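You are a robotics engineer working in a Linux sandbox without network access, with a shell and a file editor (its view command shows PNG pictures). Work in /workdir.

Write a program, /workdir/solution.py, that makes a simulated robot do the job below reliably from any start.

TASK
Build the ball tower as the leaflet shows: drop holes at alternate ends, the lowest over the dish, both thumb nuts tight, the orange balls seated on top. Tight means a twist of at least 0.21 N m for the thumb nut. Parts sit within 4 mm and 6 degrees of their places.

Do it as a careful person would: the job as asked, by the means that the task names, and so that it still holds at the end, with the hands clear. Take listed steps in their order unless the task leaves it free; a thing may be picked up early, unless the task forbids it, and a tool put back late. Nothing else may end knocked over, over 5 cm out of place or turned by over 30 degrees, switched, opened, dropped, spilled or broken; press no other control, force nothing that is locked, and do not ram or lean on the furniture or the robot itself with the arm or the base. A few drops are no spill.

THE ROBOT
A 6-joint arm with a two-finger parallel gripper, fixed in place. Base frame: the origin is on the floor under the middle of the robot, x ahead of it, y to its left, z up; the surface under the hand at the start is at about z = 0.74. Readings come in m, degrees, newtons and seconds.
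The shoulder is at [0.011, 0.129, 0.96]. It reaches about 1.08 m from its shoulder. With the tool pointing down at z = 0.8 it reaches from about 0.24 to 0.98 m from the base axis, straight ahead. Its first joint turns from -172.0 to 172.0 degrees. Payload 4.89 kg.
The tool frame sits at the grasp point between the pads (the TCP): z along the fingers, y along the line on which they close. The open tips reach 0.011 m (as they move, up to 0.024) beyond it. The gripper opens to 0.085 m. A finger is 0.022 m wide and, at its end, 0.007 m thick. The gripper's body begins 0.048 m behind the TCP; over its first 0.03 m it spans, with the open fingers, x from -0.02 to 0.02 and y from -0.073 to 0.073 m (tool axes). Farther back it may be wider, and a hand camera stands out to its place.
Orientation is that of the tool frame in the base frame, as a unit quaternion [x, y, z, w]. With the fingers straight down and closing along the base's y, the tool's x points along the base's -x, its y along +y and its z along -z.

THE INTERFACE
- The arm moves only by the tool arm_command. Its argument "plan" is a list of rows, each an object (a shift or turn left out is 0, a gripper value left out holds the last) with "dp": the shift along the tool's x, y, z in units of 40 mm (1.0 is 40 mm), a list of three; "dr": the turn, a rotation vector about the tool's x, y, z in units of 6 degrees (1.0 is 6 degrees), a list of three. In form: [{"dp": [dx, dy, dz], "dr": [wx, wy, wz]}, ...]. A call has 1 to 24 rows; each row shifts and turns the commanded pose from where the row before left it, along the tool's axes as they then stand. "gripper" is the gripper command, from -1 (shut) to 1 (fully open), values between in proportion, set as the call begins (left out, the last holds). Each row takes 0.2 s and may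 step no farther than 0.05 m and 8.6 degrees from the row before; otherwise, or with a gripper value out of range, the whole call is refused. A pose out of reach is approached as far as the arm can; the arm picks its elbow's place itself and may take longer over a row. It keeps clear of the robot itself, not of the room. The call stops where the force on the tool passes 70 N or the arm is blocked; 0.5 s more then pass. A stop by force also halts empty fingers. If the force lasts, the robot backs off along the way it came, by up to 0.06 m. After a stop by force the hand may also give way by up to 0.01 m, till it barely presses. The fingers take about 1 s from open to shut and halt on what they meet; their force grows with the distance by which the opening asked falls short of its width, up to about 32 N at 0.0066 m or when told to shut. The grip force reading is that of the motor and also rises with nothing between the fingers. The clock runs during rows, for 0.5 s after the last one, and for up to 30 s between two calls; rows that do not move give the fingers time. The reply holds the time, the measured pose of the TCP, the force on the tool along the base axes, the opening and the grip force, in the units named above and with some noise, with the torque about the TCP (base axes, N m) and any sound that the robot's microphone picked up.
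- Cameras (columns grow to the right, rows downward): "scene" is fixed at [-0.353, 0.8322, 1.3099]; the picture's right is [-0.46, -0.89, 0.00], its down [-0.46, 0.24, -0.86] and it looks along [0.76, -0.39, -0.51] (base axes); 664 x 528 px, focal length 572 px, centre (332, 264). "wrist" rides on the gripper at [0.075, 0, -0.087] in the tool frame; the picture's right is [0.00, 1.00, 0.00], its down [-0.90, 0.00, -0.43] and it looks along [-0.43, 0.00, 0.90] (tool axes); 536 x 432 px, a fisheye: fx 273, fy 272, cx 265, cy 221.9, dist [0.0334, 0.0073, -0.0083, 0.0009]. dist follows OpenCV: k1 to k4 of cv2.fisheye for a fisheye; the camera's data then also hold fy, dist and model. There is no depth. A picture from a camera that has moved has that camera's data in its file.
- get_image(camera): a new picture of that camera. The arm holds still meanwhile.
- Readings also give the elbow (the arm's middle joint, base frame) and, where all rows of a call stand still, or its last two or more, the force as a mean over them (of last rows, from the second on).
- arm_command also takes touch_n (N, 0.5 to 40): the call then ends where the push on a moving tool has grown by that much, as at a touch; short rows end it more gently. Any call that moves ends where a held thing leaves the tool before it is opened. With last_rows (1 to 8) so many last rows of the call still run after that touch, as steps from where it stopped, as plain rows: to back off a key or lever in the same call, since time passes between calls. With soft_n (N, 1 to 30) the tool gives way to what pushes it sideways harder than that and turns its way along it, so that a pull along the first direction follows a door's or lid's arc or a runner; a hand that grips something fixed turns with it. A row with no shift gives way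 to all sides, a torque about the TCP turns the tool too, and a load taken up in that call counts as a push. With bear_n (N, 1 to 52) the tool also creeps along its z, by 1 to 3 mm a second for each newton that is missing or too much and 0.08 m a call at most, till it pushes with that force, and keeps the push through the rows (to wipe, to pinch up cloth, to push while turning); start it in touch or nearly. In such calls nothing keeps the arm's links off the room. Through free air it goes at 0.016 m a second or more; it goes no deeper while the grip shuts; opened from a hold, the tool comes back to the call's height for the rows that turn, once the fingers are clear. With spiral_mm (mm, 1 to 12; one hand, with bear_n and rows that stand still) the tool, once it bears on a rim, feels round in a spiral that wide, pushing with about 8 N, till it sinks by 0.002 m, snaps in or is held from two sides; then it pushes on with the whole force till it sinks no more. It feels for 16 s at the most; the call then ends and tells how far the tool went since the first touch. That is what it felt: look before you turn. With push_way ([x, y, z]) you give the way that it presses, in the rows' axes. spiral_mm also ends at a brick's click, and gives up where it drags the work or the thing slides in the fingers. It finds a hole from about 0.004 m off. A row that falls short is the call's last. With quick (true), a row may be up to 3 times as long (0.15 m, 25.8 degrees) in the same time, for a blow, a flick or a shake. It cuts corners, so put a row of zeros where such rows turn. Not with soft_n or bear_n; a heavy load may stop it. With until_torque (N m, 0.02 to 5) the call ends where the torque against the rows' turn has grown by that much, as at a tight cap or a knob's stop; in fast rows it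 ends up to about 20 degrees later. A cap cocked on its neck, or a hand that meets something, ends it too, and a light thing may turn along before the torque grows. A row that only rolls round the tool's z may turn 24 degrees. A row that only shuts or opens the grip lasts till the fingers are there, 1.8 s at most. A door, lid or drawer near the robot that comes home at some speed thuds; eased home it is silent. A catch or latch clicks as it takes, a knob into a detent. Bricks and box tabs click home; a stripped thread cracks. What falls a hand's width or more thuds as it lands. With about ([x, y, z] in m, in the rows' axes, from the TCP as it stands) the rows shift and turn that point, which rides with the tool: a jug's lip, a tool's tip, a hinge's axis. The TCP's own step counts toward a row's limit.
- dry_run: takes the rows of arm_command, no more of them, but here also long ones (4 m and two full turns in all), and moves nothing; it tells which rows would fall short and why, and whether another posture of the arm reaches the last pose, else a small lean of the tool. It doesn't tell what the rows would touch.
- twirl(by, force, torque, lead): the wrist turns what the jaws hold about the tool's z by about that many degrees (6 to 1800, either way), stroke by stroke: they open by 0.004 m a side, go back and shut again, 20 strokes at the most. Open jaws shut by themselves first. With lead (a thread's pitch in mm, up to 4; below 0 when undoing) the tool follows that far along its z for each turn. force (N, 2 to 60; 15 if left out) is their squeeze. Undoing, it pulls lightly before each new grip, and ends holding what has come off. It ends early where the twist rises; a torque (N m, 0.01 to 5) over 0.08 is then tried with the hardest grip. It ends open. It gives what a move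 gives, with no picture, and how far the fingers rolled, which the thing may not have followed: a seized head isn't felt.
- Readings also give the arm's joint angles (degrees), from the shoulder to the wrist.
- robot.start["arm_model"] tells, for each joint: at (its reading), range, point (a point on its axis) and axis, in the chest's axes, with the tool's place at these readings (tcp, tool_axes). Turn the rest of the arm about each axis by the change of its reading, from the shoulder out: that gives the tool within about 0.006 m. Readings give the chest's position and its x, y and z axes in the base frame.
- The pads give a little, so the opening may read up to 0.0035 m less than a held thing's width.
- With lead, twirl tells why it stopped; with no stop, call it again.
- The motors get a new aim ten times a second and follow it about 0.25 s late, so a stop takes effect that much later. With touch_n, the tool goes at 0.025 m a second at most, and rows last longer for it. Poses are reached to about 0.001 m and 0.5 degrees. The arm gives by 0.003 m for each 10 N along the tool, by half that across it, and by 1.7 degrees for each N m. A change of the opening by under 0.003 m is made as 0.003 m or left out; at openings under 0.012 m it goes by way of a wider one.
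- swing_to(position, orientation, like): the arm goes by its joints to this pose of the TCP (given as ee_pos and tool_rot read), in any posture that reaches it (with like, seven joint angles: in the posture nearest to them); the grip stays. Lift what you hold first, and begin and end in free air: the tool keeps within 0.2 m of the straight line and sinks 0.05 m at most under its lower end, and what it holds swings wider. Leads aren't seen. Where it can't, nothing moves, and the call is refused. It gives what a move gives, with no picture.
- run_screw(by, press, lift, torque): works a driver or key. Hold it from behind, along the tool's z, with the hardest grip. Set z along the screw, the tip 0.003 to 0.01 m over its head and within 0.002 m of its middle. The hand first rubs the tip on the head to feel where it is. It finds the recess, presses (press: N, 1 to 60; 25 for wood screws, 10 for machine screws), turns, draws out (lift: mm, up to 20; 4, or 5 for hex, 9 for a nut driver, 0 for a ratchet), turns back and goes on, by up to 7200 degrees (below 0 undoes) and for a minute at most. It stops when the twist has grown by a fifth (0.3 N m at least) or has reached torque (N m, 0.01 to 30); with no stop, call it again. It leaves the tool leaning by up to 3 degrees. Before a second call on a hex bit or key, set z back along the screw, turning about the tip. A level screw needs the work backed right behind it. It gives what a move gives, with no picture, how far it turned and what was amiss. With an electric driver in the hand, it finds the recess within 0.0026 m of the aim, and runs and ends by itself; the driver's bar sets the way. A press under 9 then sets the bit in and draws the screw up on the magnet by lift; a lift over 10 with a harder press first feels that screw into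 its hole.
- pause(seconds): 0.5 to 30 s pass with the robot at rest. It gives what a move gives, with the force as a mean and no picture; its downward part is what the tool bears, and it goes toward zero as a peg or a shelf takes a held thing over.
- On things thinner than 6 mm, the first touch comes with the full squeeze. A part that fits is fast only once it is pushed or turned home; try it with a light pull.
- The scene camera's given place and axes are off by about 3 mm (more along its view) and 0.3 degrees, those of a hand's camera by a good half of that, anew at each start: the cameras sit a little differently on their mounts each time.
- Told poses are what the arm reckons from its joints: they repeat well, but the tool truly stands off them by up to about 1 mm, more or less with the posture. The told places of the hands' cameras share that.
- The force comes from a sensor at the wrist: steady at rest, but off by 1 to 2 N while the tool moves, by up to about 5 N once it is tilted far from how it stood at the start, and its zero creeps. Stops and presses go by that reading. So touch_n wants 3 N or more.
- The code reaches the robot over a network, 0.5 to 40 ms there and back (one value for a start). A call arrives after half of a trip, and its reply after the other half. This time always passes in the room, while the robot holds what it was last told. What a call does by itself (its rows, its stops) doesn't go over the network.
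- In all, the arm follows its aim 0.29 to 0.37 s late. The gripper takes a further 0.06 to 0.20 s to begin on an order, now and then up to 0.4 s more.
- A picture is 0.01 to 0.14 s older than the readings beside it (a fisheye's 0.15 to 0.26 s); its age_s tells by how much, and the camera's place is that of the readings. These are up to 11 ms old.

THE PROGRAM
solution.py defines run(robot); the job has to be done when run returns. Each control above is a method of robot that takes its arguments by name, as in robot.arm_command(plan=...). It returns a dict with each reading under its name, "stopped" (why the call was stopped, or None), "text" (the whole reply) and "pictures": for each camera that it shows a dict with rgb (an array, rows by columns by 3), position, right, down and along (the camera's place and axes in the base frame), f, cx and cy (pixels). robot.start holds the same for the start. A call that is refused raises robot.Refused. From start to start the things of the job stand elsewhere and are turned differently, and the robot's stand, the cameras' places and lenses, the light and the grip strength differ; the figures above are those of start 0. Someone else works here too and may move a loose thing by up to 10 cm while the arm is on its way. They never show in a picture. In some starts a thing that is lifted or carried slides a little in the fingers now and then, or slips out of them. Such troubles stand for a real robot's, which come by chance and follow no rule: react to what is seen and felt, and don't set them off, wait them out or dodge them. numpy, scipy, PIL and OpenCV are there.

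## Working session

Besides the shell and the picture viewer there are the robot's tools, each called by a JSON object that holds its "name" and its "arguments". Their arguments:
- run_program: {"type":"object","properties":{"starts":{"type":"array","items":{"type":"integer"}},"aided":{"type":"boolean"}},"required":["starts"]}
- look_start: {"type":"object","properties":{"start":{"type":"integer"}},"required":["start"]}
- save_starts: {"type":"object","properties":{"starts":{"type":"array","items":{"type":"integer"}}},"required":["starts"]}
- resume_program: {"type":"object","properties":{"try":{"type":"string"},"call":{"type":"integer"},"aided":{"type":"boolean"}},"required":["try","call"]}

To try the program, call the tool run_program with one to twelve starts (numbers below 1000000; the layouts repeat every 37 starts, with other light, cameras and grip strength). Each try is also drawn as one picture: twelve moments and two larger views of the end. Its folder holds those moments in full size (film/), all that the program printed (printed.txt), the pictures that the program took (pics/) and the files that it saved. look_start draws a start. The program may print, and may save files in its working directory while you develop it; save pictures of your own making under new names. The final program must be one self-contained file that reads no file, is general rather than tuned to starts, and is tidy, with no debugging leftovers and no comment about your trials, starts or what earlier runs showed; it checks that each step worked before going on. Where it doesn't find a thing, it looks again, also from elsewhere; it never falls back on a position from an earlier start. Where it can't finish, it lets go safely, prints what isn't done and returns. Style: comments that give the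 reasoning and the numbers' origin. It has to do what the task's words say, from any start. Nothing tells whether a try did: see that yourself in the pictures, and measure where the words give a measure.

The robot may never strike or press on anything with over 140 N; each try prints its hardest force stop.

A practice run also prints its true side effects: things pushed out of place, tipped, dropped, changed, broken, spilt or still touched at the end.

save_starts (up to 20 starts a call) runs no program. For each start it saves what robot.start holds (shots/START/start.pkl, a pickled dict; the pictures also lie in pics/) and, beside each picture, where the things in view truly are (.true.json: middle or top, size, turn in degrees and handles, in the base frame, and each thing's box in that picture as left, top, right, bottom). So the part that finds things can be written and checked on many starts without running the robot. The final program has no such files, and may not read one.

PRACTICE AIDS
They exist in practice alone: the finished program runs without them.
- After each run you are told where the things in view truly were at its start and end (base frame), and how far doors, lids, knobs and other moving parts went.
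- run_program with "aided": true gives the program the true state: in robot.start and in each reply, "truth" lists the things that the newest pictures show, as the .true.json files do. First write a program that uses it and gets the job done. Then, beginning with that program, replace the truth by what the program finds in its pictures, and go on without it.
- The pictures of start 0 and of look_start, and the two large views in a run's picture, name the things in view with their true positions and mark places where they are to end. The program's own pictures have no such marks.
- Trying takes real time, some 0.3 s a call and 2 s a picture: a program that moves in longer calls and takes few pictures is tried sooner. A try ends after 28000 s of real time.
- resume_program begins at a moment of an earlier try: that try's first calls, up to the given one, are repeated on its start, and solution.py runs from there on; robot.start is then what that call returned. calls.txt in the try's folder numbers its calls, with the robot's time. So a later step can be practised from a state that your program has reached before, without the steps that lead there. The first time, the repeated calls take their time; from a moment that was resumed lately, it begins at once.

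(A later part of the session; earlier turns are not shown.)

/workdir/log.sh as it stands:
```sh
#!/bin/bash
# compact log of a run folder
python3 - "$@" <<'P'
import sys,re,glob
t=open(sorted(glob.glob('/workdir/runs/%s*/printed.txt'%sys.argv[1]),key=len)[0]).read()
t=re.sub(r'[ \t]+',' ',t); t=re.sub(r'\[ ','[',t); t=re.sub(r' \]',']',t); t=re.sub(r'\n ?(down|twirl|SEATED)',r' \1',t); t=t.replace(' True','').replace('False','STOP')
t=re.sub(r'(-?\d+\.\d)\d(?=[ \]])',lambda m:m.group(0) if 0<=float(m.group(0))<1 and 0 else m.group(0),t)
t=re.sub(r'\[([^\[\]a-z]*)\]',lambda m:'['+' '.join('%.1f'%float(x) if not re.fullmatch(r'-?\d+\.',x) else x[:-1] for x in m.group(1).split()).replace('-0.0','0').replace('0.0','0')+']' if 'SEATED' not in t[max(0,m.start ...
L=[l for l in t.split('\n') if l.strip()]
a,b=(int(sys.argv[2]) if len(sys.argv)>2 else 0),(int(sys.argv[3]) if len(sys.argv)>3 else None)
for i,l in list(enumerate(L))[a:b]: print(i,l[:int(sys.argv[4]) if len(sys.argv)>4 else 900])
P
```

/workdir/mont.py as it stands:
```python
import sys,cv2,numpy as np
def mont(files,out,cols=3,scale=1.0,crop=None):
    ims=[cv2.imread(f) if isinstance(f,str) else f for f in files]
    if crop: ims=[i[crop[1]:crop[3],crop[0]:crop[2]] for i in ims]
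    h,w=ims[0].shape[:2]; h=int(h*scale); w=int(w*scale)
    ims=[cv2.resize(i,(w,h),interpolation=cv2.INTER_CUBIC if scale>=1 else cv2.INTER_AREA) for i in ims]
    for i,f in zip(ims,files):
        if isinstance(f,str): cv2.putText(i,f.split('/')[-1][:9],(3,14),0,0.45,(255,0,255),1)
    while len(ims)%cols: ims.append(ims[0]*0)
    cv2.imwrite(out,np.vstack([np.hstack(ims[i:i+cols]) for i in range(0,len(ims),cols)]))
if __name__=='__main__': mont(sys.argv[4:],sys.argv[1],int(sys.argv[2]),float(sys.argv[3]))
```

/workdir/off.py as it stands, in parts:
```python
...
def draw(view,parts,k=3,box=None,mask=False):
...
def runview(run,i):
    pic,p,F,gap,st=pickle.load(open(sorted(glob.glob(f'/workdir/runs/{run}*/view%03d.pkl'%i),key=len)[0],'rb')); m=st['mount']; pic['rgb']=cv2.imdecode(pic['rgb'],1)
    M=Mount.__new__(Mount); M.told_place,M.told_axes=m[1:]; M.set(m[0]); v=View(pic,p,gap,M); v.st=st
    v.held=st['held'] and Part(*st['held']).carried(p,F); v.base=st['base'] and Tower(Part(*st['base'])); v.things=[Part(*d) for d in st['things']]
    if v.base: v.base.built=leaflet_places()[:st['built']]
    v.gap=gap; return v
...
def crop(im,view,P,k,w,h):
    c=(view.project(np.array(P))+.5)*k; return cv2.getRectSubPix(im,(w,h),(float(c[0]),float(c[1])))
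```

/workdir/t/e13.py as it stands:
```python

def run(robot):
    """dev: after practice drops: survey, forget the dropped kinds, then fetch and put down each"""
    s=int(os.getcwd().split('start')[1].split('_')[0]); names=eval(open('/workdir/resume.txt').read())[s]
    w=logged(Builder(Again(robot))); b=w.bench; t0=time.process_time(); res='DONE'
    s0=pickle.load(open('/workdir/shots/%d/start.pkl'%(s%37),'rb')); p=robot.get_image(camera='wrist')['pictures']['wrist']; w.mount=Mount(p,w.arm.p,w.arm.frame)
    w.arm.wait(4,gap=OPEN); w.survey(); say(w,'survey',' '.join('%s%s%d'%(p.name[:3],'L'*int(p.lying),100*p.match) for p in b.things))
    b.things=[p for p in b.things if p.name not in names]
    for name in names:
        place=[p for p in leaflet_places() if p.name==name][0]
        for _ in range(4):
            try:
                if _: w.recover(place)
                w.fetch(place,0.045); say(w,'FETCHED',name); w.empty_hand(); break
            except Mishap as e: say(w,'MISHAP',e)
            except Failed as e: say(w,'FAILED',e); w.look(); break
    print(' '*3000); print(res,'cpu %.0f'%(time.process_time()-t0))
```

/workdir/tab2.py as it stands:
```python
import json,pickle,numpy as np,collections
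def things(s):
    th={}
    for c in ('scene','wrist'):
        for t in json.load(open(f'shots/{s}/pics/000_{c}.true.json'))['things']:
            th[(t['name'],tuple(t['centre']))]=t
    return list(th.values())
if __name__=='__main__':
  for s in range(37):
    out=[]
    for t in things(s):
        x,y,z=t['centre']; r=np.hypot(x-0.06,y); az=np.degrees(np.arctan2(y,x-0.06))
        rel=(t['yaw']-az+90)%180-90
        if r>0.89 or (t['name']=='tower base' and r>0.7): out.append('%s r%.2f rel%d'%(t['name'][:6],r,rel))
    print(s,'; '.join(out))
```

```bash
cd /workdir; ./log.sh 049_start44 0 30 300; echo; ./log.sh 048_start39 0 200 230 | sed 's/array//g' | awk 'NR<=45'
```

```text
0 survey lea93 lea86 boa86 blu91 yel87 gre85 red70 bar81 fun93 dis93 nut63 nut61 bal86 bal72 spa82 spa81 spa81 spa79 spa76 spa74 spa73 spaL100 | t341 c37 v16
1 missing ramp 1 [(array([795.84, 135.03, 747.5]), 180, 0.89, 40)] | t388 c64 v29
2 inspect red [795.8 135.0 747.5] 180 0.89 4 -> (array([795.79, 135.16, 747.5]), 180, 0.9) | t414 c73 v33
3 missing funnel 1 [(array([639.32, 359.44, 754.]), 0, 0.93, 262)] | t414 c73 v33
4 inspect funnel [639.3 359.4 754] 0 0.93 4 -> (array([639.27, 359.6 , 754.]), 0, 0.73) | t447 c84 v37
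5 take funnel 0 [0 0] 0.78 [0.3 -0.1] gap 51.5 29.3 held 0.54 [0 0.1 -0.5] [0 -0.5 0] FETCHED funnel | t465 c91 v39
6 low 71 0 put 0.2 | t476 c96 v39
7 take red 180 [-38 0] 0.74 [-0.9 0.7] gap 34.0 33.9 held 0.89 [-1.6 -0.1 0.3] [0.1 -0.1 -0.1] put -0.4 | t515 c113 v41
8 swung None [0.3 1 1.7] 34.0 -3.31 | t526 c117 v41
9 missing ramp 1 [(array([693.23, 170.24, 747.5]), 180, 0.85, 142)] | t538 c126 v44
10 inspect red [693.2 170.2 747.5] 180 0.85 4 -> (array([693.24, 170.42, 747.5]), 0, 0.79) | t562 c135 v48
11 take red 0 [6 0] 0.86 [0.1 0.2] gap 34.0 32.6 held 0.78 [0.5 0 -0.2] [-0.1 -0.1 0.1] FETCHED red | t579 c142 v50
12 low 3 0 put 0.25 | t588 c147 v50
13 DONE cpu 38

0 survey lea93 boa83 yel92 red92 blu89 gre79 nut90 nut74 bal87 spa90 spa90 spa90 spa89 spa88 spa86 spa86 spa86 | t352 c36 v16
1 missing bar 1 [(([162.16, 999.74, 754.]), 66, 0.35, 0), (([112.95, 947.03, 754.]), 66, 0.35, 0)] | t400 c63 v29
2 inspect bar [162.2 999.7 754] 66 0.35 4 -> (([161.61, 1000.17, 754.]), 66, 0.19) | t433 c73 v33
3 inspect bar [113.0 947.0 754] 66 0.35 4 -> (([113.2 , 949.01, 754.]), 66, 0.23) | t463 c84 v37
4 missing dish 1 [(([592.93, 376.49, 748.]), 180, 0.56, 15), (([-122.04, 1036.6 , 748.]), 180, 0.48, 7), (([1150.85, 46.82, 763.5]), 90, 0.46, 0)] | t463 c84 v37
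5 inspect dish [592.9 376.5 748] 180 0.56 4 -> (([592.41, 374.4 , 754.92]), 155, 0.32) | t499 c96 v41
6 inspect dish [-122.0 1036.6 748] 180 0.48 3 -> (([-120.66, 1034.5 , 748.]), 180, 0.2) | t526 c106 v44
7 inspect dish [1150.8 46.8 763.5] 90 0.46 4 -> (([1153.26, 42.03, 763.5]), 90, 0.07) | t558 c118 v48
8 missing funnel 1 [(([-115.46, 1050.57, 754.]), 180, 0.45, 6), (([592.6 , 372.65, 754.]), 180, 0.39, 14), (([885.5, 955.8, 766.]), 90, 0.43, 0)] | t558 c118 v48
9 inspect funnel [-115.5 1050.6 754] 180 0.45 3 -> (([-119.28, 1055.41, 766.]), 90, 0.14) | t590 c128 v51
10 inspect funnel [592.6 372.6 754] 180 0.39 4 -> (([592.13, 372.78, 754.]), 180, 0.24) | t621 c139 v55
11 missing ball 2 [(([319.68, 532.32, 749.5]), 0, 0.86, 92)] | t621 c139 v55
12 inspect ball [319.7 532.3 749.5] 0 0.86 4 -> (([319.64, 532.01, 749.5]), 0, 0.63) | t677 c159 v59
13 missing dish 1 [(([592.93, 376.49, 748.]), 180, 0.56, 15), (([-122.04, 1036.6 , 748.]), 180, 0.48, 7), (([875.6 , 989.14, 748.]), 0, 0.47, 0)] | t677 c159 v59
14 inspect dish [592.9 376.5 748] 180 0.56 4 -> (([591.67, 374.18, 753.92]), 175, 0.33) | t710 c171 v63
15 inspect dish [-122.0 1036.6 748] 180 0.48 3 -> (([-121.4 , 1036.37, 763.5]), 90, 0.21) | t735 c181 v66
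16 missing funnel 1 [(([-115.46, 1050.57, 754.]), 180, 0.45, 6), (([592.6 , 372.65, 754.]), 180, 0.39, 14), (([885.5, 955.8, 766.]), 90, 0.43, 0)] | t735 c181 v66
17 inspect funnel [-115.5 1050.6 754] 180 0.45 3 -> (([-108.9 , 1050.52, 759.37]), 53, 0.15) | t756 c188 v69
18 inspect funnel [592.6 372.6 754] 180 0.39 4 -> (([591.97, 372.87, 754.]), 180, 0.26) | t787 c199 v73
19 missing ball 1 [(([606.59, 278.49, 762.3]), 0, 0.67, 64)] | t787 c199 v73
20 inspect ball [606.6 278.5 762.3] 0 0.67 4 -> (([607.07, 277.98, 762.3]), 0, 0.4) | t820 c210 v77
21 missing bar 1 [(([169.86, 993.44, 754.]), 66, 0.37, 0)] | t890 c266 v104
22 inspect bar [169.9 993.4 754] 66 0.37 4 -> (([168.76, 993.09, 754.]), -66, 0.19) | t921 c275 v108
23 missing dish 1 [(([592.95, 376.4 , 748.]), 0, 0.59, 15), (([819.76, 1024.29, 763.5]), 90, 0.56, 18), (([552.21, 361.26, 748.]), 180, 0.46, 16)] | t921 c275 v108
24 inspect dish [593.0 376.4 748] 0 0.59 4 -> (([591.97, 375.02, 754.02]), 164, 0.34) | t958 c287 v112
25 inspect dish [552.2 361.3 748] 180 0.46 4 -> (([553.22, 360.03, 748.]), 180, 0.23) | t981 c296 v116
26 missing funnel 1 [(([556.04, 358.91, 754.]), 180, 0.6, 16), (([808.3 , 1027.88, 766.]), 90, 0.44, 14), (([591.58, 373.05, 754.]), 180, 0.37, 14)] | t981 c296 v116
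27 inspect funnel [556.0 358.9 754] 180 0.6 4 -> (([556.02, 358.65, 754.]), 180, 0.52) | t1010 c305 v120
28 missing ball 1 [] | t1010 c305 v120
29 missing dish 1 [(([592.95, 376.4 , 748.]), 0, 0.59, 15), (([819.76, 1024.29, 763.5]), 90, 0.56, 18), (([-120.06, 1035.4 , 748.]), 180, 0.4, 8)] | t1010 c305 v120
30 inspect dish [593.0 376.4 748] 0 0.59 4 -> (([591.91, 374.97, 754.24]), 162, 0.35) | t1049 c317 v124
31 inspect dish [-120.1 1035.4 748] 180 0.4 3 -> (([-120.2 , 1034.54, 748.]), 180, 0.21) | t1074 c327 v127
32 missing ball 1 [(([607.38, 278.65, 762.3]), 0, 0.77, 64)] | t1074 c327 v127
33 inspect ball [607.4 278.6 762.3] 0 0.77 4 -> (([606.98, 277.97, 762.3]), 0, 0.4) | t1108 c338 v131
34 take funnel 180 [52 0] 0.47 [0.1 0.4] gap 51.6 19.1 held 0.51 [0 0.4 -0.1] [-0 -0.7 0] put -0.17 | t1151 c355 v133
35 missing bar 1 [(([170.02, 999.48, 754.]), 180, 0.39, 0)] | t1165 c364 v136
36 inspect bar [170 999.5 754] 180 0.39 4 -> (([164.31, 994.86, 754.]), 66, 0.17) | t1189 c373 v140
37 missing dish 1 [(([605.8, 378.5, 748.]), 0, 0.94, 11), (([494.81, 532.87, 748.]), 180, 0.54, 106), (([242.69, 922.53, 748.]), 180, 0.42, 0)] | t1189 c373 v140
38 inspect dish [605.8 378.5 748] 0 0.94 4 -> (([606.02, 378.29, 748.]), 0, 0.74) | t1223 c385 v144
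39 missing funnel 1 [(([496.34, 536.32, 759.37]), 53, 0.71, 105), (([681.2 , 988.97, 754.]), 180, 0.46, 0), (([772.87, 903.02, 754.]), 180, 0.39, 0)] | t1223 c385 v144
40 inspect funnel [496.3 536.3 759.4] 53 0.71 4 -> (([496.48, 536.38, 759.37]), 53, 0.59) | t1255 c396 v148
41 missing ball 1 [(([231.89, 771.66, 749.5]), 0, 0.44, 71)] | t1255 c396 v148
42 inspect ball [231.9 771.7 749.5] 0 0.44 4 -> (([235.16, 769.05, 749.5]), 0, 0.13) | t1287 c408 v152
43 missing ball 1 [(([231.89, 771.66, 749.5]), 0, 0.44, 71)] | t1287 c408 v152
44 inspect ball [231.9 771.7 749.5] 0 0.44 4 -> (([235.21, 769.05, 749.5]), 0, 0.14) | t1310 c417 v156
```

```bash
cd /workdir && ./log.sh 048_start39 45 200 210 | sed 's/array//g' | grep -v "missing\|inspect ball\|inspect bar \[1[0-9][0-9]" | head -40; python3 - <<'E'
from off import *
ims=[]
for i in (38,40,118,132,133,145,146):
    v=runview('048_start39',i); P=v.tcp+.06*v.frame[:,2]
    im=crop(draw(v,[],2),v,P,2,420,420); cv2.putText(im,str(i),(5,20),0,.7,(255,0,255),2); ims.append(im)
for i in (74,75,76):
    v=runview('048_start39',i); ims.append(crop(draw(v,[],2),v,[.607,.278,.762],2,420,420))
mont(ims,'v/a.png',5)
E
```

```text
45 FAILED the funnel lies where the hand cannot get at it | t1310 c417 v156
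46 take dish 0 [12 0] 0.77 [-0.2 0.2] gap 47.6 21.8 held 0.52 [0.1 0.5 -0.7] [-0.1 -1.2 0] FETCHED dish | t1332 c427 v159
47 put 0.51 | t1348 c434 v159
48 take ball 0 [0 0] 0.79 [-0.1 0.6] gap 18.8 16.9 held 0.74 [-0.1 0.3 0] [0 0 0] FETCHED ball | t1370 c445 v161
49 low 110 0 put -0.4 | t1380 c450 v161
51 inspect bar [316.9 686.5 767.7] 158 0.67 4 -> (([316.9 , 686.19, 767.72]), 158, 0.72) | t1451 c488 v178
55 take bar 158 [38 -3] 0.7 [-0.1 0] gap 36.8 19.3 held 0.7 [0.5 1.4 -0.5] [-0.7 0.1 0.2] put -3.17 | t1523 c513 v184
56 swung stopped in row 13: the held thing left the tool; the commanded pose is now the measured one [-0.5 0.3 1.1] 25.6 LOST at [0.1 0.8 0.9] MISHAP the bar is not in the fingers | t1528 c515 v184
62  SEATED bar 0.20/0.7 0.13/0.3 0.20/0.5 0.17/1.0 | t1624 c553 v199
64 inspect bar [207.2 808.4 757.9] 90 0.6 4 -> (([207.34, 808.19, 758.]), -90, 0.62) | t1700 c590 v216
68 take bar -90 [0 0] 0.9 [-0.4 0.3] MISHAP the fingers came down on something beside the bar | t1756 c606 v221
74  SEATED bar 0.14/0.7 0.13/0.2 0.20/0.6 0.17/1.0 | t1853 c644 v236
82 inspect bar [274.7 881.9 758.4] 89 0.56 4 -> (([274.34, 882.17, 758.]), -90, 0.66) | t2097 c769 v292
85 take bar -90 [0 0] 0.81 [-0.1 0.3] gap 8.0 22.3 held 0.77 [0.4 0.4 -0.3] [-0.3 -0.4 0.2] put 0.72 | t2144 c783 v294
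87 inspect bar [588.5 502.9 754] 180 0.86 4 -> (([588.44, 502.86, 754.]), 180, 0.79) | t2182 c801 v301
91 take bar 180 [0 0] 0.76 [0 0.3] gap 36.0 20.3 held 0.66 [0.1 0.4 -0.6] [0 0.2 0] low 79 0 put 0.75 | t2245 c826 v307
93 inspect bar [645.1 558.5 754] 180 0.87 4 -> (([645.13, 558.33, 754.]), 180, 0.77) | t2285 c845 v314
97 take bar 180 [-38 0] 0.76 [-0.1 0.1] gap 36.0 19.0 held 0.71 [-0.1 0.4 -0.6] [-0.1 0.1 0] put -2.95 | t2353 c871 v320
98 swung None [0.3 -1.5 0.7] 35.6 -16.14 | t2364 c875 v320
100 inspect bar [586.2 553.8 754] 0 0.93 3 -> (([585.82, 553.72, 754.]), 0, 0.81) | t2398 c891 v326
104 take bar 0 [0 0] 0.79 [0.5 -0.3] gap 35.6 19.1 held 0.62 [0.3 0.6 -1.0] [-0.1 -0.1 -0.1] FETCHED bar | t2451 c911 v332
105 low 76 40 put 1.03 | t2463 c916 v332
106 DONE cpu 260
```

View /workdir/v/a.png

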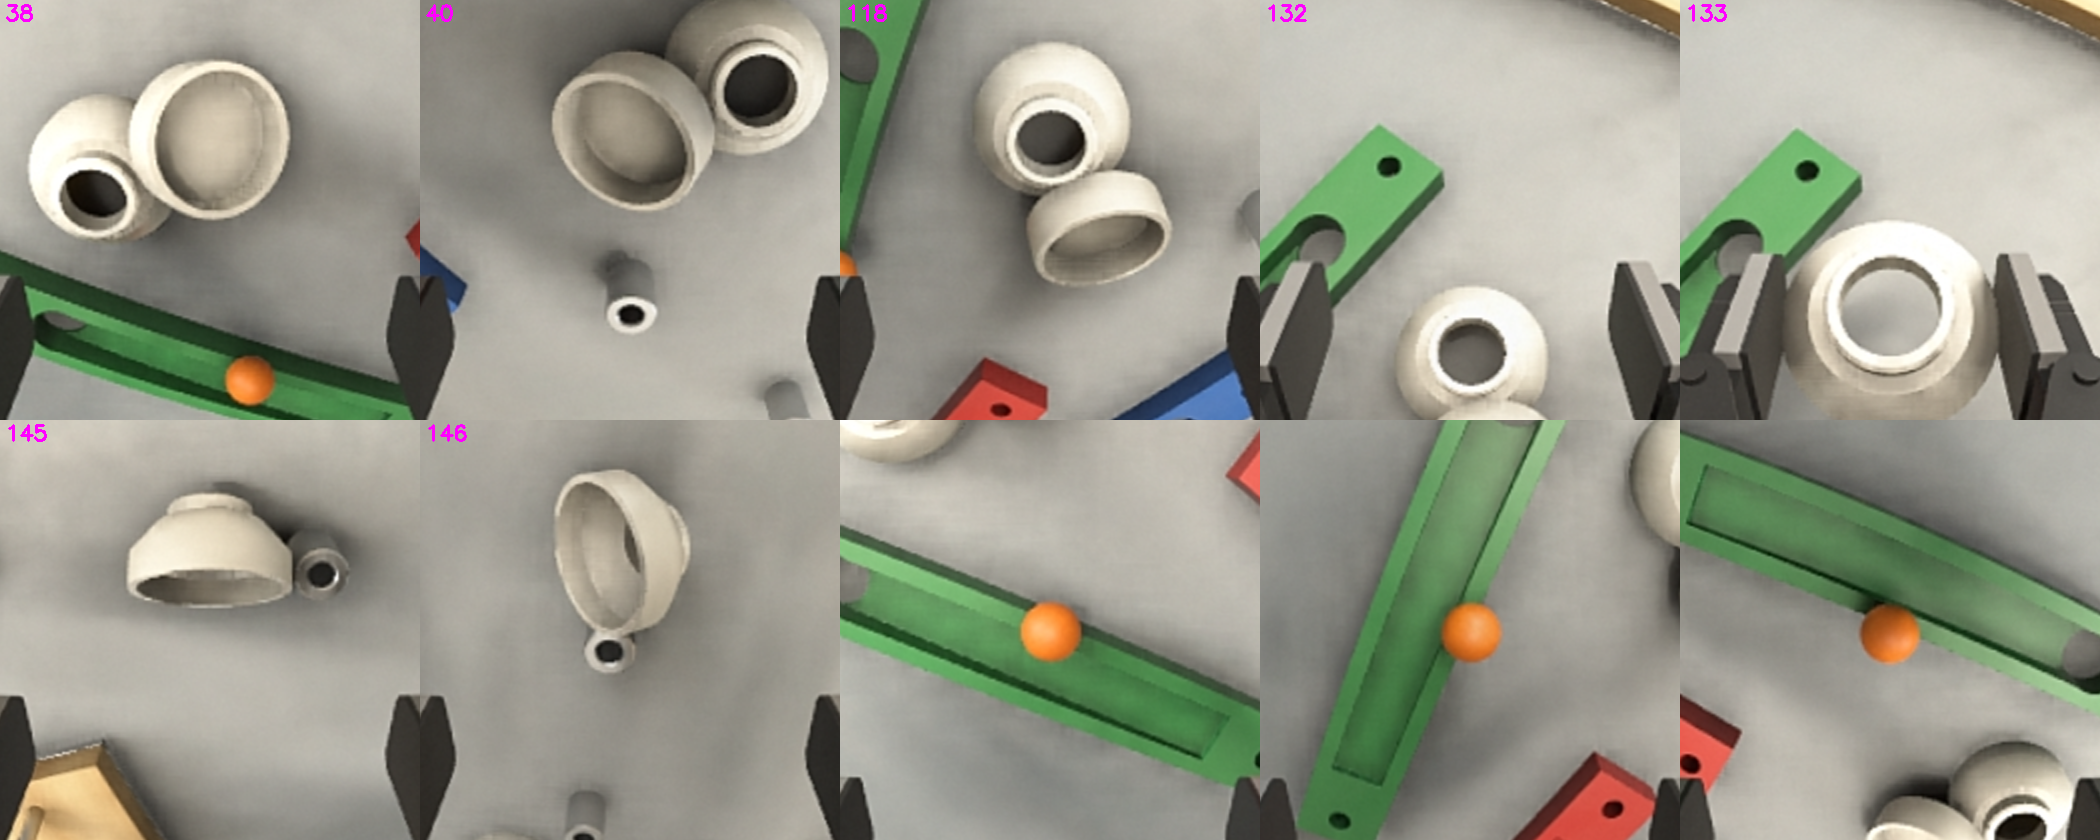

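```bash
cd /workdir; wc -l src/*.py
```

```text
   104 src/a_head.py
   259 src/b_arm.py
   509 src/c_vision.py
   266 src/d_find.py
   249 src/e_bench.py
   348 src/f_work.py
   376 src/g_build.py
    12 src/z_run.py
  2123 total
```

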